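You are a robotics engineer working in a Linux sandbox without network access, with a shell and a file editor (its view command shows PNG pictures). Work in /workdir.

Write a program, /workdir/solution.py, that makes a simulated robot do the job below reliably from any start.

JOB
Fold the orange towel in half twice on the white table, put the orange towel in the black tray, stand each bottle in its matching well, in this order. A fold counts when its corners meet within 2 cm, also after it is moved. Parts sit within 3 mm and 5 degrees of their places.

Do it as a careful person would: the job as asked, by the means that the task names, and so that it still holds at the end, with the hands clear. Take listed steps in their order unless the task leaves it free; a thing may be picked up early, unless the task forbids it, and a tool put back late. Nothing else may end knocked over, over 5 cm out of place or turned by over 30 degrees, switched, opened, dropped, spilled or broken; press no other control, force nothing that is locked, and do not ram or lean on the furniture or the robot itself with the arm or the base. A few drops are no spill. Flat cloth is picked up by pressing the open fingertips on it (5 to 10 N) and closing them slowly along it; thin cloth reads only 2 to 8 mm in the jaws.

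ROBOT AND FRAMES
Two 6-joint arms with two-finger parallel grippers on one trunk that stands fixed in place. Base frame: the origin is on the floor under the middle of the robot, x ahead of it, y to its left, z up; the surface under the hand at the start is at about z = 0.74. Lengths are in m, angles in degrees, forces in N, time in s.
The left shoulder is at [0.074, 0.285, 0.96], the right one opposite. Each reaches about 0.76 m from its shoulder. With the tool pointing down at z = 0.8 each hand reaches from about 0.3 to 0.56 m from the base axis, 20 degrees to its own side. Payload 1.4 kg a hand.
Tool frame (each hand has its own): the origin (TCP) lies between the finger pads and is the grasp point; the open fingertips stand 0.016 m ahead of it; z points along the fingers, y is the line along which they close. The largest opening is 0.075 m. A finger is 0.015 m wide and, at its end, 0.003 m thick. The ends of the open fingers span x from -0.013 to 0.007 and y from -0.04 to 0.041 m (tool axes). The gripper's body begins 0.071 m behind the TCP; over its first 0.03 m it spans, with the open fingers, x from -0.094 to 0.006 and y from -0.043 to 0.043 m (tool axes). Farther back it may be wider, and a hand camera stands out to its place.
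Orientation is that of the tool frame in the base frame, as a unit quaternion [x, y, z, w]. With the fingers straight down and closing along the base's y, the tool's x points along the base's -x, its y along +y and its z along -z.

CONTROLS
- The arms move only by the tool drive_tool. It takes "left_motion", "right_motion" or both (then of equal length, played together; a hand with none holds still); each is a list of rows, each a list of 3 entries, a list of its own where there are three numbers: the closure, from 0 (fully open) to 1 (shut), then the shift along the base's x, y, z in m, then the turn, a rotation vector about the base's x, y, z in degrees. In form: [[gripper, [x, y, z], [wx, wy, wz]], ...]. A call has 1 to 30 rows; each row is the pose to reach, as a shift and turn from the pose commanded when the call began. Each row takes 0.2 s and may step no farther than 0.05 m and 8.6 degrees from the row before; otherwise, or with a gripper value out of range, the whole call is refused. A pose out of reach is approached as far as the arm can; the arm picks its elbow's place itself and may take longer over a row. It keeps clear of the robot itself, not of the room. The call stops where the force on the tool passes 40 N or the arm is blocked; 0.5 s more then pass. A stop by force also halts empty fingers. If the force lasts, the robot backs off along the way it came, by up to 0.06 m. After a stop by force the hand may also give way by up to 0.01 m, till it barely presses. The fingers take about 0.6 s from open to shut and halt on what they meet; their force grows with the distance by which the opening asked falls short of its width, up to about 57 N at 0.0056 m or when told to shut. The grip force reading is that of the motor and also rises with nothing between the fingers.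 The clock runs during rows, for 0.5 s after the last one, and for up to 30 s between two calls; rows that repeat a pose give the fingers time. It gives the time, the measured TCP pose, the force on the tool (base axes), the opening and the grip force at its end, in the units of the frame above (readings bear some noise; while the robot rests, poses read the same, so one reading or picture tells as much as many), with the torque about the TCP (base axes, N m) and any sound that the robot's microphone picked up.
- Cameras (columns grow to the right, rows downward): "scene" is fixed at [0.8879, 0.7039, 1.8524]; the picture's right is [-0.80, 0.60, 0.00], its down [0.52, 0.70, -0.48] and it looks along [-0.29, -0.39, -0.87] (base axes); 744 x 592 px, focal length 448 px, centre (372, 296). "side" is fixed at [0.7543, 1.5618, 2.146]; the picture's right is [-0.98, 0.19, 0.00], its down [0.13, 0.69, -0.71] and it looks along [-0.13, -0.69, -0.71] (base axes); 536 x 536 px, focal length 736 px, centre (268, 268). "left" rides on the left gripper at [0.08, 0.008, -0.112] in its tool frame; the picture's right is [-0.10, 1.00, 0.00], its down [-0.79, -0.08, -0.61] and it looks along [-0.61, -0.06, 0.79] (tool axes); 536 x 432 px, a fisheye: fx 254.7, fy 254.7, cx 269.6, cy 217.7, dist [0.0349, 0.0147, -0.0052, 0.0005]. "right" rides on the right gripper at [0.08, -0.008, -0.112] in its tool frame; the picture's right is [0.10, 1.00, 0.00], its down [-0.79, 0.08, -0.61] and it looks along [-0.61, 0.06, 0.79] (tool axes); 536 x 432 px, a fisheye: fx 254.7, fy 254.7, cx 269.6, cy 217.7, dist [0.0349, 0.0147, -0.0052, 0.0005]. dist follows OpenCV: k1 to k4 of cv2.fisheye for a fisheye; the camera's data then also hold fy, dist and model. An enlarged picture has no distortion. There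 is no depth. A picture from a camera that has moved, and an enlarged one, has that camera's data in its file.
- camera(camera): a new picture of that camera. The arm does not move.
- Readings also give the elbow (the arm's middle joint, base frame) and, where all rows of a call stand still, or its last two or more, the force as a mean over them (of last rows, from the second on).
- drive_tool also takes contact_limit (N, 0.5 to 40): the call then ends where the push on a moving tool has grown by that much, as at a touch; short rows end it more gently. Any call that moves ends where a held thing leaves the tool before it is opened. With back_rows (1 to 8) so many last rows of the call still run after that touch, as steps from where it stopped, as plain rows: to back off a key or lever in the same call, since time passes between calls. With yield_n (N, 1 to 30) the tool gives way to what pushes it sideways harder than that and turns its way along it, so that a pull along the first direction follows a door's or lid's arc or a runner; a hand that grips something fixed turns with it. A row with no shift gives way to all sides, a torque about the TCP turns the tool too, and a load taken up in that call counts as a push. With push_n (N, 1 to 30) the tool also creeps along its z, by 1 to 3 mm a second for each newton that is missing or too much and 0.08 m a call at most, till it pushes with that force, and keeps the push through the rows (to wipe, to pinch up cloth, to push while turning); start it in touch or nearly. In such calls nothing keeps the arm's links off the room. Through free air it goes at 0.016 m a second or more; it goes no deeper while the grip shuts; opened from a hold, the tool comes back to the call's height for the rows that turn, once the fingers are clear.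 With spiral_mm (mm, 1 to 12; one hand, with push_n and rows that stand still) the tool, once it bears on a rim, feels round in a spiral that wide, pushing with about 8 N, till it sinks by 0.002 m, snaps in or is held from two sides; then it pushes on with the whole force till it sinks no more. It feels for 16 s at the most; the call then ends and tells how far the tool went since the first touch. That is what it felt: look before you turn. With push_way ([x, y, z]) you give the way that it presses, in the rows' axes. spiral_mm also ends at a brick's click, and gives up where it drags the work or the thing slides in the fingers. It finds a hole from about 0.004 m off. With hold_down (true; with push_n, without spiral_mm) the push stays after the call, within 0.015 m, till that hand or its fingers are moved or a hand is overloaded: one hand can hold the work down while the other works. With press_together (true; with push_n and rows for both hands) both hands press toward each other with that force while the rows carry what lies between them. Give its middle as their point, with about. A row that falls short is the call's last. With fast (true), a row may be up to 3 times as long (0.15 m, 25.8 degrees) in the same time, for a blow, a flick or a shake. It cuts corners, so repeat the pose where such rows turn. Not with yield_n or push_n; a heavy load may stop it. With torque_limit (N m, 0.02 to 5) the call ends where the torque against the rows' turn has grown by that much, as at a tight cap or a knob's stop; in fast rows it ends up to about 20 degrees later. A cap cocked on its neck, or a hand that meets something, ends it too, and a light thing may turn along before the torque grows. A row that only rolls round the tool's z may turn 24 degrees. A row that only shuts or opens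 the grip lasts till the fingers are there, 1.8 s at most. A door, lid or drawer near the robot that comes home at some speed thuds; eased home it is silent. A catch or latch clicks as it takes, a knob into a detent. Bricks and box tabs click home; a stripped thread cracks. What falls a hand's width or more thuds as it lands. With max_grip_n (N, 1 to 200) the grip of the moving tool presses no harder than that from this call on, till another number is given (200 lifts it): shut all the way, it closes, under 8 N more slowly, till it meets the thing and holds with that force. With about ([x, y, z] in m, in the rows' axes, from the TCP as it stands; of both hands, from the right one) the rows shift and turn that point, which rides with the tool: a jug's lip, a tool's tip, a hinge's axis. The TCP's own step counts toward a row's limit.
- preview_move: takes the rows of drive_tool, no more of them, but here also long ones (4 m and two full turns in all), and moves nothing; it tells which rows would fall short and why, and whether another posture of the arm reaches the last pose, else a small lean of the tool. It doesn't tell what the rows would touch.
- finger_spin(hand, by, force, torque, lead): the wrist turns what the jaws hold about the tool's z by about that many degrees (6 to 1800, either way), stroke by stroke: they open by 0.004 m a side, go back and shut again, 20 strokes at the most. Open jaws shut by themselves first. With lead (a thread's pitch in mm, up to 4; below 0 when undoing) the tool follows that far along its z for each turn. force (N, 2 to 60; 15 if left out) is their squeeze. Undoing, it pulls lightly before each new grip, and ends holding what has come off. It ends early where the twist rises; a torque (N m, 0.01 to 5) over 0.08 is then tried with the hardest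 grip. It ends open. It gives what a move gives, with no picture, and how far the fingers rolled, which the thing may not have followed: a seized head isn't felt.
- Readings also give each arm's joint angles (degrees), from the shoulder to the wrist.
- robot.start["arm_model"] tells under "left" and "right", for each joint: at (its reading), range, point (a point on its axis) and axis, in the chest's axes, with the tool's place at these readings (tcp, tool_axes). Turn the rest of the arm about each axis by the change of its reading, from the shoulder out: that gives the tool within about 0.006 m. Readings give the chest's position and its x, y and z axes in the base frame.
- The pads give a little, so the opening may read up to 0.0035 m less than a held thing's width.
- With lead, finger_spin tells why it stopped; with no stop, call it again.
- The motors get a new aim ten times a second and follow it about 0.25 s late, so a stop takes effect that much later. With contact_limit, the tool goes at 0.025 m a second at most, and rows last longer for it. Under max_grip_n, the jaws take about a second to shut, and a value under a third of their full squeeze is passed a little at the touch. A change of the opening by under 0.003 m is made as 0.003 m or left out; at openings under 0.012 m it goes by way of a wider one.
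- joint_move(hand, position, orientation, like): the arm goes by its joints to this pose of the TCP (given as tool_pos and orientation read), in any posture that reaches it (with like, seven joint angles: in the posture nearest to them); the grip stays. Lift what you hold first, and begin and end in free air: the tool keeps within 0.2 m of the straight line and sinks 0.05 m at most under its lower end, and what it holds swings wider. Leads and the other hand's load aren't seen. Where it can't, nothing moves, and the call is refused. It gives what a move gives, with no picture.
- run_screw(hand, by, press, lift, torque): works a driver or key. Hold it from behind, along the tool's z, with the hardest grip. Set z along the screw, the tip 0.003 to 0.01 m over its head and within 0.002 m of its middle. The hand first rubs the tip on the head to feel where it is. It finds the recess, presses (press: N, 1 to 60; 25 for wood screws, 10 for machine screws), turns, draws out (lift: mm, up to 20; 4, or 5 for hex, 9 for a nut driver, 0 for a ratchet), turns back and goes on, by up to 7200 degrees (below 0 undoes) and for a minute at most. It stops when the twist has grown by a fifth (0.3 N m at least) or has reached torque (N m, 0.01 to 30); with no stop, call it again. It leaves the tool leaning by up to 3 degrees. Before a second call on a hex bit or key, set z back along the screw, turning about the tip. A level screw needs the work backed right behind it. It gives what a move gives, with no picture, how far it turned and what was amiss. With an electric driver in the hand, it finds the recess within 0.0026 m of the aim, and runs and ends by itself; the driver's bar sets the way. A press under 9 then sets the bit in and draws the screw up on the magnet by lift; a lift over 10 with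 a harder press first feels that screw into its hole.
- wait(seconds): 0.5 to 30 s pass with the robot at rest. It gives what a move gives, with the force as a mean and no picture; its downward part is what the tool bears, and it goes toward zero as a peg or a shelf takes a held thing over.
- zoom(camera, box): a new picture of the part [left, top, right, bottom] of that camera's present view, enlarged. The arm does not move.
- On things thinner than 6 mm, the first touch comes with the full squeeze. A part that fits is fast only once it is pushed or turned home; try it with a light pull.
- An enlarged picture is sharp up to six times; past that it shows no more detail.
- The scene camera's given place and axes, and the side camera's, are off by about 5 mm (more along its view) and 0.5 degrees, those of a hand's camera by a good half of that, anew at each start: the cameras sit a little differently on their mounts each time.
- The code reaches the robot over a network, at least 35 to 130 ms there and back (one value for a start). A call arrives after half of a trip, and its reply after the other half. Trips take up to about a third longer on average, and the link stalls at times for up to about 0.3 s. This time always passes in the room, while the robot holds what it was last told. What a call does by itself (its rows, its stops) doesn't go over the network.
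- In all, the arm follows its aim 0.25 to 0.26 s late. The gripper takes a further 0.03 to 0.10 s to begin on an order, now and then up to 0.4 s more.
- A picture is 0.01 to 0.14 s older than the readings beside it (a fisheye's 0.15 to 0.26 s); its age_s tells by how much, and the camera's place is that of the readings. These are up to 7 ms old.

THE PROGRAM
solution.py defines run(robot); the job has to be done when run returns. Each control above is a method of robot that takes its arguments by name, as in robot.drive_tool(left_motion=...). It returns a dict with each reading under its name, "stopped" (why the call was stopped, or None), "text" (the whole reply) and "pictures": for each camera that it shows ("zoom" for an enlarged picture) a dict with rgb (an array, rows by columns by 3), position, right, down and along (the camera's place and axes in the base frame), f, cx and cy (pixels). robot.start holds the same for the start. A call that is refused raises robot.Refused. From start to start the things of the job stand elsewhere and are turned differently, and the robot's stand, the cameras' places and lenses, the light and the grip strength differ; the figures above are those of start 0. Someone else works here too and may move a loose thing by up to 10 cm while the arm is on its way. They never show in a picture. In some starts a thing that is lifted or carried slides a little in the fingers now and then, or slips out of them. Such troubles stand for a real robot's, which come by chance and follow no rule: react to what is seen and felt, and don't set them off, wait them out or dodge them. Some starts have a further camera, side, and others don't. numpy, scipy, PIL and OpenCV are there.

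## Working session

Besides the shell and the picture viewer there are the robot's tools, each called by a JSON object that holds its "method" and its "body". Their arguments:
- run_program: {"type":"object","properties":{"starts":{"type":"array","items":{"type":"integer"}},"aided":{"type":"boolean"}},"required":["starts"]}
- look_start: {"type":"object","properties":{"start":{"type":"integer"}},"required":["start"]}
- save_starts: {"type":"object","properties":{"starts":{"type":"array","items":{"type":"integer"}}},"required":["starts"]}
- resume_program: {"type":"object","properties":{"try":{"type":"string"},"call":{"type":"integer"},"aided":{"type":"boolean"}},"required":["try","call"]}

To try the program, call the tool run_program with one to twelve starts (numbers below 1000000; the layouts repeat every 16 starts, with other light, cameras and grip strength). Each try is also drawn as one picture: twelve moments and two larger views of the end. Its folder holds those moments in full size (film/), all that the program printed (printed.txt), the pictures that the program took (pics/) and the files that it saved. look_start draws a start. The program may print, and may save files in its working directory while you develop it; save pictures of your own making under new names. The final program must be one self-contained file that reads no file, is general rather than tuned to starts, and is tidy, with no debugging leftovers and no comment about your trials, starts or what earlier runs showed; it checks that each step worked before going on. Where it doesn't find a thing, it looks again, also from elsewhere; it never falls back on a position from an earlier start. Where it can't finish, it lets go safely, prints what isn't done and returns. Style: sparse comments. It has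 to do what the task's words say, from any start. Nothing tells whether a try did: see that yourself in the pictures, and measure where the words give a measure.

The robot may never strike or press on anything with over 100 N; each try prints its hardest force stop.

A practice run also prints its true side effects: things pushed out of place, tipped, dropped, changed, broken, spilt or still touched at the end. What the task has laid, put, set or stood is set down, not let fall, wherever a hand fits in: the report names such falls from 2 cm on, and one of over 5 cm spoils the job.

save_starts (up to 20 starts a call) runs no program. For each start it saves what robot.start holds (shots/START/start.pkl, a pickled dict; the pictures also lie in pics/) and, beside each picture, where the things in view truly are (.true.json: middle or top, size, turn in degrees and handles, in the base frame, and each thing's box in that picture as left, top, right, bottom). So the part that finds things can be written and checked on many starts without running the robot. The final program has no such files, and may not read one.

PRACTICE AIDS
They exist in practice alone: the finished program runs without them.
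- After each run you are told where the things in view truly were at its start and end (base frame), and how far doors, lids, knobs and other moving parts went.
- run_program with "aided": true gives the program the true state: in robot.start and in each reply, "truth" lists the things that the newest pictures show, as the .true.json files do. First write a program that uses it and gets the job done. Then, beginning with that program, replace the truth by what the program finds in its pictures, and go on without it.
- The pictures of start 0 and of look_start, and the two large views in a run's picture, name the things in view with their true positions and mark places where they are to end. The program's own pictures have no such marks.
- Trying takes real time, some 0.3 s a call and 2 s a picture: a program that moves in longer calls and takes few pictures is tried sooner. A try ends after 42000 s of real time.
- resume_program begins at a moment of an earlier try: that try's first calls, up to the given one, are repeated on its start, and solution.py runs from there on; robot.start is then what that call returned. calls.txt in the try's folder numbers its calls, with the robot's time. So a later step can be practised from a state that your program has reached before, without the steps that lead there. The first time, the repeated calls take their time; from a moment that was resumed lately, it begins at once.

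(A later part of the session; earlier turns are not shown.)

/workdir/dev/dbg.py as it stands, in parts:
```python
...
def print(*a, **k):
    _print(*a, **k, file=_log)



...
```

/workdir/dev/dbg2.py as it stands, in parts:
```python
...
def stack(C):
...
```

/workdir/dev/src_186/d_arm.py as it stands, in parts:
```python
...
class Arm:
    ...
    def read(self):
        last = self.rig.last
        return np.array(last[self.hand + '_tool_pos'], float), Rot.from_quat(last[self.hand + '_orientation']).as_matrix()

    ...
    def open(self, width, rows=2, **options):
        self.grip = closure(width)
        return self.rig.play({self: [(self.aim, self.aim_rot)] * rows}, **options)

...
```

```bash
cd /workdir; sed -n 256,560p src/f_towel.py
```

```text
    def ready(self, shape):
        """Whether the hands can take the near corners, and the towel lies flat or, where pulls do not help, can be shaken out."""
        right, left, base = shape.quad['NR'], shape.quad['NL'], self.rig.right.kin.base
        spread = shape.flat or self.stubborn and shape.whole(right, left)
        return (spread and abs(heading(left.tip - right.tip) - 90) < 22 and right.tip[1] > self.low[1] - 0.042
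                and min(right.tip[0], left.tip[0]) > max(self.brink, 0.275)
                and dist(right.tip, base) < 0.572 and HeldEdge(self.rig, self.tray, right, left, 1).reachable)

    def tip_rot(self, corner):
        """How the left hand takes the towel at a point of its rim; None where it can't, as beside the tray or over the table's edge."""
        if corner.tip[0] > max(self.brink - 0.005, 0.22) and self.tray.gap(corner.tip - 0.02 * corner.out) > 0.03:
            return grip_rot(self.rig.left, corner.tip, heading(corner.out), SLACK)

    def unfurling(self, shape, pulled):
        """Corners worth dragging while the towel is rumpled, each with its goal, the best first."""
        corners = dict(shape.quad, L=shape.extreme(way(90)))
        goals = {'NR': [0, 0.035], 'NL': [0.02, 0.51], 'FL': [0.36, 0.5], 'FR': [SIDE + 0.03, 0.02], 'L': [0.28, 0.52]}
        if not pulled and shape.area < 0.5 * SIDE ** 2:
            wishes = [('L', 0.1)]
        elif corners['NR'].clean < 0.3:
            wishes = [('FL', 0.09), ('NR', 0.05)]
        elif corners['NL'].clean < 0.3:
            wishes = [('NR', 0.14), ('FR', 0.09), ('NL', 0.06)]
        else:
            wishes = [('NR', 0.06), ('FR', 0.09), ('NL', 0.12)]
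        spent = pulled[-2:] if set(pulled[-2:]) in ({'NR', 'FL'}, {'NL', 'FR'}) else pulled[-1:]
        for name, least in wishes + [(name, 0.04) for name in ('FL', 'FR', 'NR', 'NL', 'L')]:
            corner, goal = corners[name], self.low + goals[name]
            if name not in spent and dist(goal, corner.tip) > least and unit(goal - corner.tip) @ corner.out > -0.2:
                yield name, corner, goal

    def tautening(self, shape, pulled, choosy):
        """As unfurling, for a towel that is nearly flat; it is drawn only about along a diagonal, as any other pull pleats it."""
        corners, pulls = shape.quad, []
        across = dict(zip(corners, np.roll([c.tip for c in corners.values()], 2, 0)))
        lacks = {name: SIDE * 2 ** 0.5 - 0.015 - dist(c.tip, across[name]) for name, c in corners.items()}
        for name, corner in corners.items():
            if corner.clean > 0.25 and not (choosy and (name in pulled[-1:] or not shape.flat and lacks[name] < max(lacks.values()) - 0.008)):
                out = unit(corner.tip - across[name])
                place = self.low + [0.005, -0.008] + SIDE / 2 * (1 + 2 ** 0.5 * way(DIAGONALS[name]))
                along = max((place - corner.tip) @ out, 0.03 if shape.flat else 0.035 + max(lacks[name], 0.01) * 0.8 + 0.005 * np.clip(len(pulled) - 5, 0, 8))
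                aside = np.clip((place - corner.tip) @ way(heading(out) + 90), -0.7 * along, 0.7 * along)
                goal = corner.tip + along * out + aside * way(heading(out) + 90)
                pulls.append((dist(goal, place) + 0.05 * pulled[-4:].count(name), name, corner, goal))
        return [pull[1:] for pull in sorted(pulls, key=lambda pull: pull[0])]

    def within_reach(self, goal):
        base, goal = self.rig.left.kin.base, np.clip(goal, self.least, self.table.high - 0.03)
        return base + unit(goal - base) * min(dist(goal, base), 0.7)

    def next_pull(self, shape, pulled):
        """The corner to drag next and where to; dragging unfurls whatever trails behind."""
        nearly = shape.area > 0.78 * SIDE ** 2 and sum(c.clean > 0.25 for c in shape.quad.values()) > 1
        pulls = self.tautening(shape, pulled, True) + self.tautening(shape, pulled, False) if nearly else []
        for name, corner, goal in itertools.chain(pulls, self.unfurling(shape, pulled)):
            if (goal > self.least).all() and self.tip_rot(corner) is not None:
                LOG('pull', (0.0, name, corner, self.within_reach(goal)))
                return name, corner, self.within_reach(goal)
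        return 'C', Corner(shape.middle, way(0), 0.0, 180.0), self.low + SIDE / 2

    def grab(self, corner, misses):
        """Pinches a corner with the left hand, farther in if it is ragged or was missed; gives the hand's turn and how far in."""
        rot = self.tip_rot(corner)
        inset, *how = (0.015, 0.06, tip_near, 0.007) if corner.clean > 0.6 and not misses else (0.03 + 0.01 * min(misses, 3), 0.07, None, 1)
        pinch(self.rig.left, corner, -corner.out * inset, rot, *how)
        return rot, inset

    def drag(self, corner, goal, misses):
        arm, (rot, inset) = self.rig.left, self.grab(corner, misses)
        yaw = heading(-rot[:, 0])
        spin = np.clip(wrap(heading(goal - self.low - SIDE / 2) - heading(corner.out)), -45, 45)
        spin = wrap(np.clip(wrap(yaw + spin - arm.radial(goal)), -90, 90) + arm.radial(goal) - yaw)
        start, end = arm.tips[:2], goal - way(heading(corner.out) + spin) * inset
        path = [arm.eased(at(start + (end - start) * t, arm.floor + 0.03), turn(UP, spin * t) @ rot) for t in (0.25, 0.5, 0.75, 1)]
        arm.follow(path + [arm.eased(at(end, arm.floor + 0.012), path[-1][1])], 0.03)
        let_go(arm)

    def untuck(self, shape, name):
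        """Lifts an edge beyond a corner that is turned under, so that this falls out, and sets it down with the corner trailing."""
        arm, opposite, ends = self.rig.left, shape.neighbour(name, 2), [shape.neighbour(name, k) for k in (1, 3)]
        missing = sum(ends) - opposite
        gone = shape.nearest(missing) - missing
        for end in sorted(ends, key=lambda end: -unit(end - missing) @ gone):
            back = unit(end - missing)
            hang = float(np.clip(2 * gone @ back + 0.025, 0.08, 0.095))
            edge = Corner(shape.nearest(missing + (hang + 0.02) * back), unit(end - opposite), 0.0, 180.0)
            rot = self.tip_rot(edge)
            if rot is not None:
                break
        LOG('pull', (0.0, 'untuck', edge, missing))
        grip = pinch(arm, edge, -0.018 * edge.out, rot, 0.055, None, 1)[1]
        legs = (-0.2, 0.1, 0.5), (-0.5, 0.3, 1.1), (-0.5, 0.3, 1.1), (-0.3, 0.42, 0.8), (0, 0.53, 0.5), (0.22, 0.6, 0.17)
        arm.follow([arm.eased(at(grip + hang * (far * back - inward * edge.out), arm.floor + hang * height), rot) for far, inward, height in legs], 0.02)
        LOG('snap', self.rig, at(grip, 0.78), 0.17)
        let_go(arm)
        corner = self.survey().corner(heading(0.6 * edge.out - back))
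        LOG('pull', (0.0, 'freed', corner, missing))
        self.drag(corner._replace(clean=1.0), self.within_reach(missing + 0.03 * unit(missing - opposite)), 0)

    def hoist(self, shape, misses):
        """Hangs the towel from a corner, so that its layers fall apart, and lays it down trailing."""
        corners = [shape.corner(out) for out in np.roll((45, 315, 135, 225), -self.hoists)]
        corners = [corner for corner in corners if self.tip_rot(corner) is not None] + [Corner(shape.middle, way(0), 0.0, 180.0)]
        corner = max(corners, key=lambda corner: corner.clean > 0.6)
        LOG('pull', (0.0, 'hoist', corner, self.low))
        arm, rot, legs = self.rig.left, self.grab(corner, misses)[0], [(0.12, 0.2, 0.3), (0.25, 0.27, 0.47), (0.25, 0.27, 0.47)]
        self.hoists += 1
        carry(self.rig, {arm: [arm.eased(at(self.low + leg[:2], TABLE + leg[2]), rot) for leg in legs]}, 0.035)
        LOG('snap', self.rig, at(self.low + [0.25, 0.27], 0.98), 0.3)
        legs = [(0.23, 0.26, 0.39), (0.16, 0.2, 0.27), (0.08, 0.12, 0.13), (0.03, 0.06, 0.035), (0.02, 0.05, 0.015)]
        arm.follow([arm.eased(at(self.low + leg[:2], arm.floor + leg[2]), rot) for leg in legs], 0.03)
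        let_go(arm)
        self.middle, self.doubled = self.low + 0.18, False

    @staticmethod
    def tucked(streak):
        """The corner that has stayed short of its place through these pulls and shapes, though drawn taut twice, or None."""
        short = {name: min((sum(max(shape.lack(name, k), 0) for k in (1, 2, 3)) for _, shape in streak), default=0) for name in DIAGONALS}
        name = max(short, key=short.get)
        taut = sum(wrap(DIAGONALS.get(pull, 0) - DIAGONALS[name], 180) == 0 for pull, _ in streak)
        return name if short[name] > 0.055 and taut > 1 else None

    def spread(self):
        pulled, streak, misses, rumpled = [], [], 0, 0
        while self.pulls < MOST_PULLS:
            self.pulls += 1
            shape = self.survey(0.21 if pulled or self.hoists else 0.15)
            if not misses:
                streak = streak + [(pulled and pulled[-1] or 'C', shape)] if shape.area > 0.75 * SIDE ** 2 and not shape.flat else []
            rumpled = (rumpled + 1) * (shape.area < 0.72 * SIDE ** 2)
            tucked = self.tucked(streak)
            self.stubborn |= bool(tucked) or self.pulls > PATIENCE
            if self.ready(shape):
                return shape
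            name, corner, goal = self.next_pull(shape, pulled)
            try:
                if self.doubled or rumpled > 9:
                    self.hoist(shape, misses)
                    pulled, rumpled = [], 0
                elif tucked:
                    pulled, streak = pulled + ['C'], []
                    self.untuck(shape, tucked)
                else:
                    self.drag(corner, goal, misses)
                    pulled.append(name)
                misses = 0
            except Setback as setback:
                LOG('setback', setback)
                let_go(self.rig.left)
                pulled, misses = pulled + [name] * (misses > 0), misses + 1
        raise Setback('the towel would not lie flat')

    def fold_across(self):
        shape = self.spread()
        LOG('stage', 'fold1', shape.flat)
        self.fold(HeldEdge(self.rig, self.tray, shape.quad['NR'], shape.quad['NL'], 1), max(self.brink + 0.17, 0.42), shape.flat)

    def fold(self, edge, far, flat=True):
        end = np.array([far, self.low[1] + edge.span / 2])
        self.gap = edge.fold(end, flat)
        self.aside, self.middle = edge.aside, end - [SIDE / 4, 0]

    def measure(self):
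        """The outline and its rectangle, if the towel lies as it should after the folds so far."""
        shape = self.survey(SIDE / self.folds / 3 + 0.05)
        box, full = shape.oblong()
        size = sorted([dist(box[0], box[1]), dist(box[0], box[3])])
        self.along = wrap(heading(max(box[1] - box[0], box[3] - box[0], key=np.linalg.norm)) + 45, 180) - 45
        LOG('oblong', size, full, heading(box[1] - box[0]))
        LOG('snap', self.rig, at(shape.middle, 0.75), SIDE / self.folds * 0.65)
        whole = [full > 0.8 and abs(size[0] - SIDE / 2) < 0.035 and abs(size[1] - long) < 0.025 + long / 12 for long in (SIDE, SIDE / 2)]
        if not whole[self.folds - 1]:
            self.folds, self.doubled = whole[0] + 2 * whole[1], not any(whole) and shape.area < 0.65 * SIDE ** 2
            raise Setback('the fold came out crooked')
        return shape, box

    def slide(self, arm, start, goal, spin, yaws=range(-120, 121, 10)):
        """Presses the open fingers on the middle of the folded towel and moves it along, turning it by spin."""
        yaw = min(yaws, key=lambda a: max(abs(a - arm.radial(start)), abs(a + spin - arm.radial(goal(1)))))
        pose = lambda xy, z, share: arm.eased(at(xy, z), tool_rot(yaw + spin * share), 22)
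        arm.travel(*pose(start, TABLE + 0.06, 0), MAX_OPEN)
        sag = (arm.aim - arm.pos)[:2]
        arm.follow([pose(start + sag, z, 0) for z in (TABLE + 0.035, TABLE - 0.006)], 0.008)
        LOG('press', 1000 * (arm.tips - at(start, TABLE)), rig_force(arm))
        shares = np.linspace(0, 1, 5 + int(abs(spin) / 6))[1:]
        arm.follow([pose(start + (goal(t) - start) * min(1, 2 * t) + sag, TABLE - 0.006, t) for t in shares], 0.015)
        arm.shift(UP * 0.06)
        self.middle = goal(1)

    def swivel(self, box):
        """Turns the strip till it points away from the robot."""
        along = self.along
        goal = lambda t: np.array([0.355 + SIDE / 2, self.low[1] + np.abs(way(along * (1 - t))) @ [SIDE / 4, SIDE / 2 + 0.02]])
        self.slide(self.rig.left, box.mean(0), goal, -along - np.clip(along / 4, -9, 9), along + np.array([-270, -90, 90, 270]))

    def fold_along(self):
        for _ in range(4):
            shape, box = self.measure()
            across = heading(box[1] - box[0])
            if dist(box[0], box[1]) < dist(box[0], box[3]) and abs(across - 90) < 15 and box[:2, 0].min() > 0.32:
                edge = HeldEdge(self.rig, self.tray, shape.extreme(way(across + 135)), shape.extreme(way(across + 45)), 2)
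                if edge.reachable:
                    LOG('stage', 'take2')
                    edge.allow(np.clip(self.aside - ASIDE, -0.007, 0.007) * np.array([-0.2, 0.6]))
                    return self.fold(edge, max(self.brink + 0.15, 0.41))
            self.swivel(box)
        raise Setback('the strip could not be turned')

    def line_up(self, place):
        """Brings the folded towel to a place with its last fold towards the tray, and gives the middle of that fold.

        It is turned close by, where the hand stands upright and both fingers bear on it.
        """
        wanted, pivot = heading(self.tray.rot[:, 0]) + 135, np.array([max(self.brink + 0.14, 0.37), self.low[1] + 0.115])
        for left in range(6, -1, -1):
            shape, box = self.measure()
            LOG('order')
            middle = box.mean(0)
            self.loose = heading(max(box - middle, key=lambda v: v @ way(self.loose)))
            spin = wrap(wanted - self.loose)
            LOG('loose', self.loose, spin)
            if abs(spin) < 8 and dist(middle, place) < 0.02 or not left:
                return Corner(shape.nearest(box[[0, 3]].mean(0)), unit(box[0] - box[1]), 0.0, 180.0)
            goal = pivot if abs(spin) > 25 else place + 0.006 * unit(place - middle)
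            step = spin / math.ceil(abs(spin) / 115 + 1e-6)
            self.slide(self.rig.left, middle, lambda t: goal, step + np.clip(step / 4, -9, 9))
            self.loose += 0.9 * step

    def stow(self):
        """Takes the towel by its last fold and draws it low over the wells into the tray.

        The hand grips banked and then rights itself: the slack that this gives the upper layers keeps them from shifting.
        """
        arm, edge = self.rig.right, self.line_up(self.tray.place(0.005, TRAY_HALF[1] + 0.06 + SIDE / 4)[:2])
        self.rig.left.park()
        self.tray = find_tray(arm, self.tray)
        inward, into, offset = heading(-edge.out), heading(self.tray.rot[:, 1]), -0.024 * edge.out
        rot = grip_rot(arm, edge.tip + offset, inward - 90, bank=leaning(inward, 33), least=0)
        start = (at(scoop(arm, edge, offset, rot, MAX_OPEN, edge_near, ROLLED + 0.003)[1], 0) - self.tray.middle) @ self.tray.rot[:, 1]
        pose = lambda y, z, bank: arm.eased(at(self.tray.place(0.005, y), arm.floor + z), leaning(into, bank) @ tool_rot(into - 90))
        end, high = BAY - SIDE / 4 + 0.026, 0.075 + 0.015 * ramp(arm.width, 0.01, 0.014)
        LOG('snap', self.rig, at(arm.tips[:2] + [0, 0.06], 0.76), 0.14)
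        carry(self.rig, {arm: [pose(start - 0.005, 0.035, 10), pose(0.18, high, -10), pose(0.125, high + 0.004, -20), pose(0.07, 0.07, -20)]}, 0.02)
        LOG('bank', round(math.degrees(math.asin(arm.rot[1, 2]))), round(1000 * (arm.tips[2] - TABLE)))
        LOG('snap', self.rig, at(arm.tips[:2] + [0, 0.06], 0.78), 0.16)
        self.middle = self.tray.middle[:2]
        carry(self.rig, {arm: [pose(0.04, 0.05, -27), pose(0, 0.03, -33), pose(-0.05, 0.022, -35), pose(end, 0.02, -35), pose(end, 0.014, -5)]}, 0.02)
        LOG('snap', self.rig, at(arm.tips[:2] + [0, 0.06], 0.76), 0.16)
        arm.grip = np.linspace(1, closure(0.045), 6)
        arm.follow([pose(end, 0.014, -5)] * 7 + [pose(end - 0.004, 0.035, 0), pose(end - 0.004, 0.08, 0), pose(end + 0.02, 0.16, 0)], 0.015, max_grip_n=200)

    def settle(self):
        """Checks that the towel lies within the tray's walls, slides it there if it does not, and checks its corners again."""
        arm = self.rig.right
        for left in (2, 1, 0):
            self.tray = find_tray(arm, self.tray)
            shape, bay = Shape.find(arm.look(), self.tray.middle, 0.35, TABLE + RIM, self.table), self.tray.place(0, BAY)[:2]
            LOG('snap', self.rig, self.tray.place(0, BAY), 0.16)
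            if shape is None or self.tray.gap(shape.middle) > 0.03:
                self.folds, self.middle = 2, self.low + SIDE / 2 if shape is None else shape.middle
                raise Setback('the towel is not in the tray')
            local = (shape.rim - bay) @ self.tray.rot[:2, :2]
            LOG('stowed', 1000 * local.min(0), 1000 * local.max(0), shape.area / SIDE ** 2, shape.oblong()[1])
            if (np.abs(local) < BAY_HALF + 0.008).all():
                across = heading(-self.tray.rot[:, 0])
                self.gap = square_up(arm, shape.extreme(way(across - 45)).tip, across)
                return
            start = bay + np.clip(shape.middle - bay, -0.06, 0.06)
            if left:
                self.slide(arm, start, lambda t: start + bay - shape.middle, 0)
        raise Setback('the towel hangs out of the tray')

    def lay_off(self):
        """Frees both hands after a setback; what they still hold is drawn out along the table, not dropped."""
        rig = self.rig
        for arm in (rig.right, rig.left):
            if arm.grip < 0.9 or arm.width < 0.001:
                let_go(arm)
                arm.park()
        homes = {rig.right: self.low, rig.left: self.low + [0, SIDE / (1 + self.folds)]}
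        holding = [arm for arm in homes if arm.grip > 0.9]
        if holding and self.folds < 2:
            legs = [(0.2, 0.3), (0.17, 0.17), (0, 0.06), (0, 0.015)] if max(arm.pos[2] for arm in holding) > TABLE + 0.1 else [(0, 0.015)]
            rig.together({arm: [arm.eased(at(homes[arm] + [x, 0], arm.floor + z), arm.aim_rot) for x, z in legs] for arm in holding})
        for arm in holding:
            arm.follow([(arm.aim + UP * (arm.floor + 0.02 + RIM * (self.tray.gap(arm.tips) < 0.02) - arm.tips[2]), arm.aim_rot)], 0.02)
            let_go(arm)
            arm.park()

    def work(self):
        """Folds and stows the towel, going back a step where one has failed; tells whether it lies in the tray."""
        for _ in range(9):
            try:
                for self.folds, step in list(enumerate((self.fold_across, self.fold_along, self.stow, self.settle)))[self.folds:]:
                    LOG('stage', step.__name__)
                    step()
                return True
            except Setback as setback:
                LOG('setback', setback)
                self.lay_off()
                if self.folds == 2 and self.tray.gap(self.middle) < 0.03:
                    self.folds = 3
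        return False
```

```bash
cd /workdir; sed -n 1,8p src/e_cloth.py; sed -n '/^def ledges/,$p' src/e_cloth.py; grep -n "^def \|^class " src/e_cloth.py; cat dev/all.sh; cat dev/f17.py; for s in 400 409 413; do cat runs/186_start$s/printed.txt; done
```

```text
Corner = namedtuple('Corner', 'tip out clean opening')
DIAGONALS = {'NR': 225, 'NL': 135, 'FL': 45, 'FR': 315}
LAYER, SLIGHT = 0.006, 0.0185
ONE_LAYER, TWO_LAYERS, ROLLED = np.array([[0.001, 0.005], [0.002, 0.008], [0.005, 0.01]])


class Shape:
    """The outline of the towel as it lies, running anticlockwise, and its corners."""
def ledges(arm, tip, sides, layers):
    """Looks at a corner of so many layers; gives its place and what its top layer lacks on each of its two sides."""
    view, z = arm.peer(tip), arm.floor + LAYER * layers
    LOG('view', 'peer', view, tip, heading(sides.sum(0)), layers // 2, arm.floor)
    seen = corner_near(view, tip, unit(sides.sum(0)), [z, z], 0.07)
    if seen is None:
        LOG('gap', np.full(2, -1))
        return tip, np.zeros(2)
    short = np.array([ledge(view, seen, *sides, z, 0.05), ledge(view, seen, *sides[::-1], z, 0.028)])
    LOG('gap', 1000 * short)
    return seen, short


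def grip_rot(arm, point, yaw, slack=(0,), bank=np.eye(3), least=-20):
    """A turn of the hand that reaches the table here and closes about across yaw, or None."""
    best = (-1e9, None)
    for off, tilt in itertools.product(slack, range(least, 43, 4)):
        rot = bank @ tool_rot(yaw + off, tilt)
        margin = min(arm.margin(at(point, z) - rot @ TIPS, rot) for z in (TABLE - 0.012, TABLE + 0.05))
        score = min(margin, 25) - 0.1 * abs(tilt) - 0.1 * abs(wrap(off, 180)) - 0.01 * abs(wrap(yaw + off - arm.radial(point)))
        best = max(best, (score, rot, margin), key=lambda b: b[0])
    return best[1] if best[2] > 14 else None


def pinch(arm, corner, offset, rot, width, locate, within=0.003, faces=ONE_LAYER):
    """Presses the open fingertips down at an offset from a corner of the towel and shuts them along the table.

    Gives the corner and where the fingers met. The corner is measured anew close by, unless it is too ragged for that (locate is None).
    """
    if rot is None:
        raise Setback('the towel is out of reach')
    drop = abs(rot[2, 1]) * width / 2
    pose = lambda xy, z: (at(xy, z + drop + abs(rot[2, 0]) * TIP_HALF) - rot @ TIPS, rot)
    hover = corner.tip + offset - 0.015 * rot[:2, 0]
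    arm.travel(*arm.eased(at(hover, TABLE + 0.1), rot), width)
    arm.follow([arm.eased(at(hover, TABLE + 0.05 + drop), rot, 12)], 0.03)
    view = arm.look()
    seen = locate and locate(view, corner.tip, corner.out, arm.floor + faces, 0.045)
    tip = corner.tip if seen is None else seen
    beyond, *inside = view.sample(view.tint('orange'), at(tip - corner.out * np.array([[-0.035], [0.02], [0.04], [0.06]]), TABLE))
    if max(inside) < 0.5 or locate and beyond > 0.5:
        raise Setback('the towel is not where it was')
    LOG('hover', arm.hand, 1000 * (tip - corner.tip))
    give = float(np.clip(0.06 * dist(tip, arm.kin.base) ** 2, 0.005, 0.012))
    aim, deep = tip + offset + (arm.aim - arm.pos)[:2], np.clip(arm.floor, TABLE - 0.003, TABLE + 0.003) - give - 0.001
    for attempt in range(4):
        arm.follow([pose(aim, deep + 0.04)], 0.02)
        arm.follow([pose(aim, deep)], 0.008)
        view = locate and arm.look()
        if abs(arm.lowest - TABLE) > 0.03:
            raise Setback('the hand did not get down to the table')
        arm.floor = arm.lowest
        seen = locate and locate(view, tip, corner.out, arm.floor + faces, 0.03)
        tip = tip if seen is None else seen
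        miss = tip + offset - arm.tips[:2]
        LOG('touch', arm.hand, 'floor', arm.floor, 'miss', 1000 * miss, seen is None, rig_force(arm))
        if attempt == 3 or np.linalg.norm(miss) < within and arm.floor - deep > give / 2:
            break
        aim, deep = aim + miss, min(arm.floor - give, TABLE)
        arm.shift(UP * (arm.floor + 0.025 - deep))
    wanted = 8 if drop < 0.003 else 3
    if arm.force[2] > wanted + 5:
        deep = max(deep, arm.floor - max(0.003, (arm.floor - deep) * (wanted + 3) / arm.force[2]))
    for _ in range(3):
        if arm.force[2] > wanted:
            break
        deep, before = deep - 0.004, arm.floor
        arm.follow([pose(aim, deep)])
        arm.floor = arm.lowest
        if before - arm.floor < 0.0015:
            break
    shut = arm.shut_along([pose(aim, deep - drop * ramp(row, 0.5, 10)) for row in range(1, 14)], 3, max_grip_n=40)
    grip = arm.tips[:2]
    LOG('shut', arm.hand, 1000 * (arm.tips - at(tip + offset, arm.floor)), rig_force(arm))
    arm.follow([pose(aim, arm.floor + 0.025 - drop)], 0.02)
    LOG('held', arm.hand, arm.width)
    if not shut or arm.width < 0.001:
        raise Setback('the fingers did not catch the towel')
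    return tip, grip


def scoop(arm, corner, offset, rot, width, locate, faces):
    """A pinch with a banked hand, tried up to three times, each a little otherwise."""
    if rot is None:
        raise Setback('the towel is out of reach')
    closing = rot[:2, 1] * math.copysign(1, rot[:2, 1] @ offset)
    for left, deeper, bank in ((2, 0, 0), (1, 0.003, -2), (0, 0, 2)):
        try:
            return pinch(arm, corner, offset + deeper * closing, leaning(heading(closing), bank) @ rot, width, locate, faces=faces)
        except Setback as setback:
            LOG('setback', setback)
            let_go(arm)
            if not left:
                raise


def let_go(arm, width=0.04, back=np.zeros(2)):
    arm.open(width, max_grip_n=200)
    arm.shift(at(back, 0.015))
    arm.travel(*arm.eased(at(arm.tips, TABLE + 0.12), arm.aim_rot))


def square_up(arm, tip, across):
    """While the top one of four layers falls short at the loose corner, pinches it up alone and carries it out; gives what it lacks."""
    sides, floor, carried = way([across - 90, across]), arm.floor, 0
    for width in (0.032, 0.034, 0.036, 0.034, None):
        tip, short = ledges(arm, tip, sides, 4)
        if np.linalg.norm(short) < SLIGHT or carried == 2 or not width:
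            return np.linalg.norm(short)
        spot, lack = Corner(tip - (short + [0.016, 0.032]) @ sides, sides[0], 0.0, 180.0), short * [1, 0.6]
        legs = (0 * lack, 0.014), (lack + [0, -0.004], 0.014), (lack + [-0.002, -0.008], -0.002)
        with contextlib.suppress(Setback):
            pinch(arm, spot, np.zeros(2), tool_rot(across - 90, 10), width, None, 1)
            if arm.width < 0.005:
                arm.follow([(arm.aim + at(by @ sides, rise), arm.aim_rot) for by, rise in legs], 0.01)
                carried += 1
            LOG('snap', arm.rig, at(spot.tip, 0.77), 0.1)
        let_go(arm)
        arm.floor = floor


7:class Shape:
106:def tip_near(view, guess, out, z, radius, band=1.0):
120:def edge_near(view, guess, out, z, radius):
126:def corner_near(view, guess, out, z, radius):
136:def ledge(view, tip, side, other, z, deepest):
147:def ledges(arm, tip, sides, layers):
160:def grip_rot(arm, point, yaw, slack=(0,), bank=np.eye(3), least=-20):
171:def pinch(arm, corner, offset, rot, width, locate, within=0.003, faces=ONE_LAYER):
228:def scoop(arm, corner, offset, rot, width, locate, faces):
243:def let_go(arm, width=0.04, back=np.zeros(2)):
249:def square_up(arm, tip, across):
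cd /workdir; r=$1
for d in runs/${r}_start*; do echo -n "${d#*start}:"; grep -E '\] (shape|pull|stage fold1|gap)' $d/log.txt | awk '$3=="shape"{printf " %d", $4*100} $3=="pull"{if ($5=="hoist") printf "H"; else if ($5=="untuck") printf "U"} $3=="stage"{printf " FOLD"} $3=="gap"{sub(/.*gap /,""); sub(/\].*/,"]"); printf " %s", $0}'; echo; grep -E 'setback|crash|Error|force on|traymoved' $d/log.txt | cut -c1-110 | sed 's/^/     /' | head -8; done
python3 dev/f1.py $r | sed 's/tilt.*| R/R/' | cut -c1-42 | paste - - -; python3 dev/f3.py $r; python3 dev/f5.py $r | cut -c1-82
# stow drift by phase
import sys,glob,re,ast,numpy as np
np.set_printoptions(precision=1,suppress=True,linewidth=200)
num=lambda s:[float(x) for x in re.findall(r'-?\d+\.?\d*',s)]
X=[];F=[]
for r in sys.argv[1:]:
  for d in sorted(glob.glob(f'/workdir/runs/{r}_start*')):
    try: L=open(d+'/log.txt').read()
    except OSError: continue
    if 'stage settle' not in L: continue
    S,P=L.split('stage stow')[-1].split('stage settle')[:2]
    R=[np.array(ast.literal_eval(x),float) for x in re.findall(r'raw (.*)',S)[-4:]+re.findall(r'raw (.*)',P)[:1]]
    if len(R)<5: continue
    o=np.argsort(R[0][:,2]); D=np.array([M[o][1:,:2]-M[o][0,:2] for M in R])
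    sh=re.findall(r'shut right \[(.*?)\] \((.*?)\)',S)[-1]; t=re.findall(r'touch right floor (\S+) miss \[(.*?)\] \S+ \((.*?)\)',S)
    f=lambda v:' '.join(f'{float(x):3.0f}' for x in v)
    X.append(np.diff(D[...,1],axis=0)); w=1000*float(re.findall(r'held right (\S+)',S)[-1]); bk=num(re.findall(r'bank (.*)',S)[-1]); ob=num(re.findall(r'oblong (.*)',S)[-1])
    F.append([*X[-1].sum(0),len(t),*num(t[-1][1]),num(t[-1][2])[2],*num(sh[0]),w,*bk,*R[0][o][0,:2],R[0][o][3,2]-R[0][o][0,2],1000*ob[0],1000*ob[1],*D[0,:,1],*D[0,:,0],R[1][o][0,1]-R[0][o][0,1]])
    print(d[14:].replace('_start',':'),'y0',f(D[0,:,1]),'|',' |'.join(f(v) for v in X[-1]),'| z',f(R[0][o][2:,2]-R[0][o][0,2]),'| n',len(t),'sh',f(num(sh[0])),'w',round(w),'bank',f(bk),'xy',f(R[0][o][0,:2]))
print(np.median(X,0).tolist(),np.std(X,0).round(1).tolist())
F=np.array(F); F=F[np.abs(F[:,2]+7)<13]
for k,c,m,s in zip('a b c n mx my fz sx sy sz w bank h x y zc o1 o2 ya yb yc xa xb xc moved'.split(),np.corrcoef(F.T),F.mean(0),F.std(0)): print(f'{k:6}{m:7.1f}{s:6.1f}',np.round(c[:3],2).tolist())
Done.
Done.
Done.
```

```bash
cd /workdir; cat dev/f20.py | head -50; ls runs | sed 's/_.*//' | uniq | tail -22 | tr '\n' ' '; grep -n "raw" dev/dbg2.py
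```

```text
# predictors of the final spread
import sys,glob,re,ast,numpy as np
num=lambda s:[float(x) for x in re.findall(r'-?\d+\.?\d*',s)]
rows=[]
for r in sys.argv[1:]:
  for d in sorted(glob.glob(f'/workdir/runs/{r}_start*')):
    try: L=open(d+'/log.txt').read()
    except OSError: continue
    if 'stage stow' not in L or 'stage fold1' not in L: continue
    A=L.split('stage stow')[0]
    try:
      F1=A.split('stage fold1')[-1].split('stage fold_along')[0]; F2=A.split('stage take2')[-1]
      g=[num(x) for x in re.findall(r'\] gap (.*)',F1)][-2:]
      if len(g[1])<14: continue
      w1=num(re.findall(r'widths (.*)',F1)[-1]) if 'widths' in F1 else num(' '.join(re.findall(r'held \w+ (\S+)',F1)[-2:]))
      w2=[float(x) for x in re.findall(r'\] (0\.\d+) -?\d+ -?\d+\)',re.findall(r'tips (.*)',F2)[-1])]
      ob=num(re.findall(r'oblong (.*)',A.split('stage take2')[0])[-1])
      span=num(re.findall(r'insets (.*)',F2)[-1])[2]; e=num(re.findall(r'\] edge (.*)',F2)[-1])
      g2=[num(x) for x in re.findall(r'\] gap (.*)',F2)]
      end=re.findall(r'snap ALL (\d+)',L.split('stage settle')[-1]) if 'stage settle' in L else []
      rows.append((int(end[-1]) if end else 99,d[14:].replace('_start',':'),g,w1,w2,ob,span,e,g2))
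    except Exception as ex: print(d,ex)
f=lambda v:' '.join(f'{float(x):3.0f}' for x in v)
print('end tab run | R al lat | L al lat | gR gL l | w1 | w2 | obl full | span edge hd | g2 | a b c')
for end,n,g,w1,w2,ob,span,e,g2 in sorted(rows):
    print(f'{end:2d} {g2[-1][2]:2.0f}',n,'|',f(g[1][5:7]),'|',f(g[1][11:13]),'|',f([g[0][0],*g[1][:2]]),'|',f(1000*np.array(w1)),'|',' '.join(f'{1000*x:4.1f}' for x in w2[1:]),'|',f([1000*ob[0],1000*ob[1],100*ob[2]]),'|',f([1000*span,1000*e[0],e[1]]),'|',f(g2[0][:2]),len(g2),'|',f(np.array(g2[0][6:]).reshape(3,3)[:,:2].ravel()))
163 164 165 166 167 168 169 170 171 172 173 174 177 178 179 180 181 182 183 184 185 186 15:    print('   raw', M.tolist(), file=_log)
```

```bash
cd /workdir; cat > dev/f24.py <<'E'
import sys,glob,re,ast,numpy as np
np.set_printoptions(precision=1,suppress=True,linewidth=200)
G={}
for r in range(int(sys.argv[1]),int(sys.argv[2])+1):
  for d in sorted(glob.glob(f'/workdir/runs/{r}_start*')):
    try: L=open(d+'/log.txt').read()
    except OSError: continue
    if 'stage settle' not in L or 'stage fold_across' not in L: continue
    P=L.split('stage settle')[-1]
    R=re.findall(r'raw (.*)',P)
    if not R: continue
    M=np.array(ast.literal_eval(R[-1]),float); o=np.argsort(M[:,2]); D=M[o][1:,:2]-M[o][0,:2]
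    m=max(np.linalg.norm(M[i,:2]-M[j,:2]) for i in range(4) for j in range(4))
    G.setdefault(tuple(o),[]).append((d[14:].replace('_start',':'),m,D.ravel()))
for k,v in G.items():
    m=np.array([x[1] for x in v]); D=np.array([x[2] for x in v])
    print(k,len(v),'med',np.median(m).round(1),'fail',(m>20).sum(),'D',np.median(D,0),D.std(0))
    if len(v)<30: print('   ',' '.join(f'{x[0]}={x[1]:.0f}' for x in v))
E
python3 dev/f24.py 160 184
```

```text
(np.int64(3), np.int64(0), np.int64(2), np.int64(1)) 1 med 49.2 fail 1 D [-40. -13.   4.   9.   0.  11.] [0. 0. 0. 0. 0. 0.]
    172:240=49
(np.int64(1), np.int64(2), np.int64(0), np.int64(3)) 1 med 61.3 fail 1 D [-54. -29.  -1.   1. -10.   5.] [0. 0. 0. 0. 0. 0.]
    172:242=61
(np.int64(2), np.int64(1), np.int64(0), np.int64(3)) 37 med 14.8 fail 1 D [ 1.  2.  2.  6.  0. -7.] [4.4 3.8 5.2 5.7 7.9 6.4]
(np.int64(1), np.int64(0), np.int64(3), np.int64(2)) 3 med 7.6 fail 0 D [-1.  5. -4.  6. -2. -2.] [1.4 7.4 2.2 6.5 2.2 2.6]
    172:248=8 172:259=7 173:264=18
(np.int64(0), np.int64(3), np.int64(2), np.int64(1)) 2 med 25.5 fail 1 D [15.   7.  16.   7.5 18.5 12.5] [10.   5.  12.   5.5 12.5 17.5]
    172:251=43 172:253=8
(np.int64(2), np.int64(0), np.int64(1), np.int64(3)) 3 med 25.1 fail 3 D [-15.   6.   1.   7. -19.  -7.] [7.4 7.9 1.7 3.1 3.7 8.5]
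    172:254=25 179:334=26 182:364=23
(np.int64(3), np.int64(2), np.int64(1), np.int64(0)) 2 med 16.9 fail 0 D [  5.5   0.5   4.    3.5   2.  -13. ] [1.5 0.5 1.  0.5 2.  1. ]
    173:260=17 177:320=17
(np.int64(3), np.int64(1), np.int64(2), np.int64(0)) 1 med 27.7 fail 1 D [-13. -17.   5.   4. -11. -17.] [0. 0. 0. 0. 0. 0.]
    179:333=28
(np.int64(2), np.int64(3), np.int64(0), np.int64(1)) 1 med 10.0 fail 0 D [-1. 10. -6.  8. -2.  0.] [0. 0. 0. 0. 0. 0.]
    179:336=10
(np.int64(0), np.int64(1), np.int64(2), np.int64(3)) 1 med 25.0 fail 1 D [ 11.   5.  -2.   4.  -9. -10.] [0. 0. 0. 0. 0. 0.]
    179:344=25
(np.int64(1), np.int64(3), np.int64(0), np.int64(2)) 1 med 29.7 fail 1 D [-17.   4.   7.  13. -15.  -7.] [0. 0. 0. 0. 0. 0.]
    182:376=30
```

```bash
cd /workdir; cat > dev/f24.py <<'E'
import sys,glob,re,ast,numpy as np
np.set_printoptions(precision=1,suppress=True,linewidth=200)
num=lambda s:[float(x) for x in re.findall(r'-?\d+\.?\d*',s)]
G={}
for r in range(int(sys.argv[1]),int(sys.argv[2])+1):
  for d in sorted(glob.glob(f'/workdir/runs/{r}_start*')):
    try: L=open(d+'/log.txt').read()
    except OSError: continue
    if 'stage settle' not in L or 'stage fold1' not in L: continue
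    F1=L.split('stage fold1')[-1]
    M=np.array(ast.literal_eval(re.findall(r'raw (.*)',F1)[0]),float)
    nr=int(np.argmin(M[:,0]+M[:,1])); nl=int(np.argmin(M[:,0]-M[:,1])); fr=int(np.argmax(M[:,0]-M[:,1])); fl=int(np.argmax(M[:,0]+M[:,1]))
    M1=np.array(ast.literal_eval(re.findall(r'raw (.*)',F1.split('stage fold_along')[0])[-1]),float)
    R=re.findall(r'raw (.*)',L.split('stage settle')[-1])
    if not R: continue
    M=np.array(ast.literal_eval(R[-1]),float); o=[fr,nr,nl,fl]; D=M[o][1:,:2]-M[o][0,:2]
    m=max(np.linalg.norm(M[i,:2]-M[j,:2]) for i in range(4) for j in range(4))
    G.setdefault((nr,nl),[]).append((d[14:].replace('_start',':'),m,np.r_[(M1[nr]-M1[fr])[:2],(M1[nl]-M1[fl])[:2],D.ravel()]))
for k,v in G.items():
    m=np.array([x[1] for x in v]); D=np.array([x[2] for x in v])
    print(k,len(v),'med',np.median(m).round(1),'fail',(m>20).sum(),'D',np.median(D,0),D.std(0))
    for x in v:
        if len(v)<30 or x[1]>20: print('   ',f'{x[0]}={x[1]:.0f}',x[2].astype(int))
E
python3 dev/f24.py 150 184
```

```text
(2, 1) 9 med 18.2 fail 3 D [ -3. -11.   7. -15.   4.   4.   2.   9.  -3. -12.] [ 2.2  3.7  5.   4.3  1.2  3.9  5.7 10.6 15.   6.3]
    151:193=18 [ -2 -12  12 -15   5   8   2  18   5   0]
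    151:208=18 [ -2 -11  10 -18   3  11   8  16   9   2]
    159:224=18 [ -1 -11   5 -13   3   4   1   9  -3  -9]
    159:225=18 [ -3  -6  -2  -9   4   0   2  -1  -4 -16]
    172:240=49 [  0 -17  12 -17   4   9   0  11 -40 -13]
    172:251=43 [ -5  -6   8 -14   3   1   6  18 -25 -12]
    173:260=17 [ -7  -6   7 -16   4   1   3   3   4 -14]
    177:320=17 [ -5  -5  -2  -8   7   0   5   4   0 -12]
    179:333=28 [ -5 -11   4 -23   5   4 -13 -17 -11 -17]
(1, 0) 56 med 15.0 fail 10 D [  0.   -7.5   2.5 -13.5   1.    2.    3.    6.    1.   -7. ] [ 8.5  3.9 10.8  4.   9.3  3.9 10.5  7.7  8.7  9.2]
    151:195=23 [ -2  -8   0 -15   1   1   5  -5   3 -22]
    151:199=78 [-57 -18 -64 -14  65   8  65 -19   2 -38]
    151:207=23 [-10  -3   2 -10   8   0   3 -10   0 -22]
    159:226=28 [  2 -11  24 -20  -3  12  -5  28  21  19]
    159:227=28 [ -1  -3  -3 -15   1  -1   7  -6   4 -28]
    159:238=27 [  1  -6 -10 -11   2  -1  15  11  -6  -6]
    172:254=25 [  1  -3   0  -5   0   1  -4  19 -23  10]
    172:255=22 [ -6  -5  -1 -10   4   1   0   4 -16  -8]
    179:334=26 [  0 -12  13 -18   1   7 -22   6 -19  -9]
    182:364=23 [  2  -9   5 -17   4   8 -15   0 -14  -7]
(0, 3) 6 med 14.2 fail 2 D [  0.5 -10.5  11.5 -16.5   0.5   4.5  -6.    4.5  -4.   -6.5] [ 2.9  5.2  7.6  4.9  2.9  6.3  6.2  4.8 20.   9.4]
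    159:233=11 [  1 -10   3 -17   3   4   3   2   7  -6]
    172:242=61 [  0  -9  13 -15  -1   1 -10   5 -54 -29]
    172:248=8 [  1 -11  10 -16   2   5  -4   6  -1  -1]
    172:259=7 [  1  -1   3 -15  -1  -3  -3  -2  -2  -7]
    173:264=18 [  0 -17  24 -27  -1  15  -8  14  -6  -2]
    182:376=30 [ -7 -16  18 -25   7  13 -17   4 -15  -7]
(3, 2) 1 med 7.8 fail 0 D [ -2.  -9.   4. -14.   5.   2.   4.   2.   6.  -5.] [0. 0. 0. 0. 0. 0. 0. 0. 0. 0.]
    172:253=8 [ -2  -9   4 -14   5   2   4   2   6  -5]
(3, 0) 1 med 10.0 fail 0 D [ -1.  -8.   9. -16.  -1.  10.  -6.   8.  -2.   0.] [0. 0. 0. 0. 0. 0. 0. 0. 0. 0.]
    179:336=10 [ -1  -8   9 -16  -1  10  -6   8  -2   0]
(1, 2) 1 med 25.0 fail 1 D [ -4. -15.   1. -23.  11.   5.  -2.   4.  -9. -10.] [0. 0. 0. 0. 0. 0. 0. 0. 0. 0.]
    179:344=25 [ -4 -15   1 -23  11   5  -2   4  -9 -10]
```

```bash
cd /workdir; cat dev/f21.py; sed -n 1,40p dev/dbg2.py; ls -d dev/src_1*| tr '\n' ' '
```

```text
# fold-2 landing: regress with the applied shift taken out, then pick the policy
import sys,glob,re,ast,itertools,numpy as np
np.set_printoptions(precision=2,suppress=True,linewidth=200)
num=lambda s:[float(x) for x in re.findall(r'-?\d+\.?\d*',s)]
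D=[];DR=[]
for d in sorted(glob.glob('/workdir/runs/1[5-9]?_start*')):
    try: L=open(d+'/log.txt').read(); S=open(d+'/solution.py').read()
    except OSError: continue
    if 'stage settle' in L and int(d[14:17])>=172:
        A,P=L.split('stage stow')[-1].split('stage settle')[:2]
        R=[np.array(ast.literal_eval(x),float) for x in re.findall(r'raw (.*)',A)[-4:-3]+re.findall(r'raw (.*)',P)[:1]]
        if len(R)==2:
            o=np.argsort(R[0][:,2]); X=[M[o][1:,:2]-M[o][0,:2] for M in R]; dd=X[1]-X[0]; DR.append((int(d[14:17]),np.stack([dd[:,1],-dd[:,0]],1)))
    if 'stage stow' not in L or 'stage fold1' not in L or 'stage take2' not in L: continue
    m=re.search(r'Hold\(0.03, 0.027, 12, 0.072, -180, 28, TWO_LAYERS, 0.05, \((.*?)\)',S)
    if not m: continue
    A=L.split('stage stow')[0]; F1=A.split('stage fold1')[-1].split('stage fold_along')[0]; F2=A.split('stage take2')[-1]
    g=[num(x) for x in re.findall(r'\] gap (.*)',F1)][-2:]; g2=[num(x) for x in re.findall(r'\] gap (.*)',F2)]
    if len(g)<2 or len(g[-1])<14 or not g2 or len(g2[0])<15: continue
    l=g[1][1]; sh=1000*np.array(num(m[1])); ff=re.search(r'edge.allow\(np.clip\(self.aside - ASIDE, (.*?)\) \* np.array\((.*?)\)',S)
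    if ff: sh=sh+np.clip(l-11,*1000*np.array(num(ff[1])))*np.array(num(ff[2]))
    M=np.array(g2[0][6:]).reshape(3,3)[:,:2]; ra=np.array([-g[1][6],g[1][5]])
    if np.abs(M[0]-ra).max()>7: continue
    ob=num(re.findall(r'oblong (.*)',A.split('stage take2')[0])[-1]); ins=num(re.findall(r'insets (.*)',F2)[-1]); e=num(re.findall(r'\] edge (.*)',F2)[-1]); tp=num(re.findall(r'tips (.*)',F2)[-1])
    D.append(dict(n=d[14:],M=M,sh=sh,l=l,gR=g[0][0],gL=g[1][0],w=1000*ob[0],ln=1000*ob[1],span=1000*ins[2],inset=1000*ins[1],edge=1000*e[0],hd=e[1],R=ra[0],L=-g[1][12],La=g[1][11],Ra=g[1][5]))
print(len(D),len(DR))
F={k:np.array([x[k] for x in D]) for k in D[0] if k!='n'}
M=F['M'].copy(); M[:,1:]-=F['sh'][:,None]
T={'a_al':M[:,0,0],'a_lat':M[:,0,1],'b_al':M[:,1,0],'c_al':M[:,2,0],'b_lat':M[:,1,1],'c_lat':M[:,2,1],'mid_al':(M[:,1,0]+M[:,2,0]-M[:,0,0])/2,'mid_lat':(M[:,1,1]+M[:,2,1]-M[:,0,1])/2}
K='l gR gL w ln span inset edge hd R L La Ra'.split()
print(' '*20,' '.join(f'{k:>5}' for k in K)); print(' '*20,' '.join(f'{F[k].mean():5.1f}' for k in K)); print(' '*20,' '.join(f'{F[k].std():5.1f}' for k in K))
for t,v in T.items(): print(f'{t:8}{v.mean():6.1f}{v.std():6.1f}',' '.join(f'{np.corrcoef(v,F[k])[0,1]:5.2f}' for k in K))
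dr=np.array([x for r,x in DR if r>=173]); print('drift',dr.mean(0).ravel(),dr.std(0).ravel())
def score(sh):
    X=M.copy(); X[:,1:]+=sh[:,None]; Y=X[:,None]+dr[None]; Y=np.concatenate([Y,0*Y[:,:,:1]],2)
    s=np.linalg.norm(Y[:,:,:,None]-Y[:,:,None],axis=-1).max((2,3)); return (1/(1+np.exp(-(s-20.3)/1.2))).mean()
print('as run',score(F['sh']))
from scipy.optimize import minimize
for ka,kl in (([],[]),(['l'],['l']),(['ln'],['l']),(['l','ln'],['l']),(['l'],['w']),(['l'],['span']),(['l'],['span','edge']),(['l'],['l','span']),(['hd'],['span','gR']),(['l'],['span','gR','gL'])):
    Z=[np.stack([np.ones(len(D))]+[F[k]-F[k].mean() for k in ks],1) for ks in (ka,kl)]
    f=lambda x:score(np.stack([Z[0]@x[:len(ka)+1],Z[1]@x[len(ka)+1:]],1))
    r=minimize(f,[22]+[0]*len(ka)+[7]+[0]*len(kl)); print(ka,kl,round(r.fun,3),r.x)


import os, pickle, traceback
np.set_printoptions(precision=4, suppress=True, linewidth=200)
_log = open('log.txt', 'a', buffering=1)
_state = {'t': 0, 'calls': 0, 'pic': 0, 'marks': []}


def rig_force(arm):
    return arm.rig.last[arm.hand + '_contact_force']


def stack(C):
    M = (1000 * C).round().astype(int)
    print('   raw', M.tolist(), file=_log)
    if max(dist(p, q) for p in C for q in C) > 0.3 and np.ptp(C[:, 0]) > np.ptp(C[:, 1]):
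        M = M[np.argsort(M[:, 0])]
        return [v.tolist() for pair in (M[:2], M[2:]) for pair in [pair[np.argsort(pair[:, 2])]] for v in (pair[0], pair[1] - pair[0])]
    if max(dist(p, q) for p in C for q in C) < 0.1:
        M = M[_state.get('order', np.argsort(M[:, 2]))]
        return ('ALL', round(1000 * max(dist(p[:2], q[:2]) for p in C for q in C)), M[0].tolist(), (M[1:] - M[0]).tolist())
    M = M[np.argsort(M[:, 1])]
    out = []
    for pair in (M[:2], M[2:]):
        pair = pair[np.argsort(pair[:, 2])]
        out += [pair[0].tolist(), (pair[1] - pair[0]).tolist()]
    return out


NAMES = {'green': 'wax', 'yellow': 'compound', 'blue': 'sealant', 'red': 'polish', 'white': 'glaze'}


def true_of(name):
    return next((t for t in _state.get('all', []) if t['name'] == name and 'centre' in t), None)


def _fmt(a):
    if isinstance(a, Bottle):
        t = true_of(NAMES[a.colour] + ' bottle')
        return f'foot {_fmt(1000 * a.foot)} err {t and _fmt(1000 * (a.point(a.height / 2) - t["centre"]))}'
dev/src_107 dev/src_114 dev/src_124 dev/src_144 dev/src_145 dev/src_146 dev/src_147 dev/src_151 dev/src_159 dev/src_172 dev/src_173 dev/src_174 dev/src_182 dev/src_185 dev/src_186 
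```

```bash
cd /workdir; cat > dev/f25.py <<'E'
import sys,glob,re,ast,numpy as np
num=lambda s:[float(x) for x in re.findall(r'-?\d+\.?\d*',s)]
raws=lambda s:[np.array(ast.literal_eval(x),float) for x in re.findall(r'raw (.*)',s)]
f=lambda v:' '.join(f'{float(x):3.0f}' for x in np.ravel(v))
rows=[]
for r in range(int(sys.argv[1]),int(sys.argv[2])+1):
  for d in sorted(glob.glob(f'/workdir/runs/{r}_start*')):
    try: L=open(d+'/log.txt').read()
    except OSError: continue
    if 'stage settle' not in L or 'stage fold1' not in L: continue
    F1=L.split('stage fold1')[-1]; M=raws(F1)[0]
    nr=int(np.argmin(M[:,0]+M[:,1])); nl=int(np.argmin(M[:,0]-M[:,1])); fr=int(np.argmax(M[:,0]-M[:,1])); fl=int(np.argmax(M[:,0]+M[:,1])); o=[fr,nr,nl,fl]
    A=F1.split('stage fold_along')[0]; M1=raws(A)[-1]; g=[num(x) for x in re.findall(r'\] gap (.*)',A)][-1]
    F2=F1.split('stage take2')[-1].split('stage stow')[0]; M2=raws(F2.split('] gap')[0])[-1]; n=F2.count('] gap')
    w2=[float(x) for x in re.findall(r'\] (0\.\d+) -?\d+ -?\d+\)',re.findall(r'tips (.*)',F2)[-1])]
    S=L.split('stage settle')[-1]; M3=raws(S)[0]; M4=raws(S)[-1]
    D=lambda M:M[o][1:,:2]-M[o][0,:2]; back=lambda D:np.stack([D[:,1],-D[:,0]],1)
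    mx=lambda M:max(np.linalg.norm(M[i,:2]-M[j,:2]) for i in range(4) for j in range(4))
    ins=num(re.findall(r'insets (.*)',F2)[-1]); e=num(re.findall(r'\] edge (.*)',F2)[-1])
    rows.append((nr%2,mx(M4),f"{d[14:].replace('_start',':')} p{nr%2} f1 {f((M1[nr]-M1[fr])[:2])} {f((M1[nl]-M1[fl])[:2])} l{g[1]:3.0f} sp{f([1000*ins[2],1000*e[0]])} w{1000*w2[-1]:3.0f} |{f(D(M2))} ={mx(M2):2.0f} {n} |{f(back(D(M3)))} ={mx(M3):2.0f} {S.count('] gap')} {mx(M4):2.0f}"))
for r in sorted(rows): print(r[2])
E
python3 dev/f25.py 172 184
```

```text
Traceback (most recent call last):
  File "/workdir/dev/f25.py", line 16, in <module>
    S=L.split('stage settle')[-1]; M3=raws(S)[0]; M4=raws(S)[-1]
                                      ~~~~~~~^^^
IndexError: list index out of range
```

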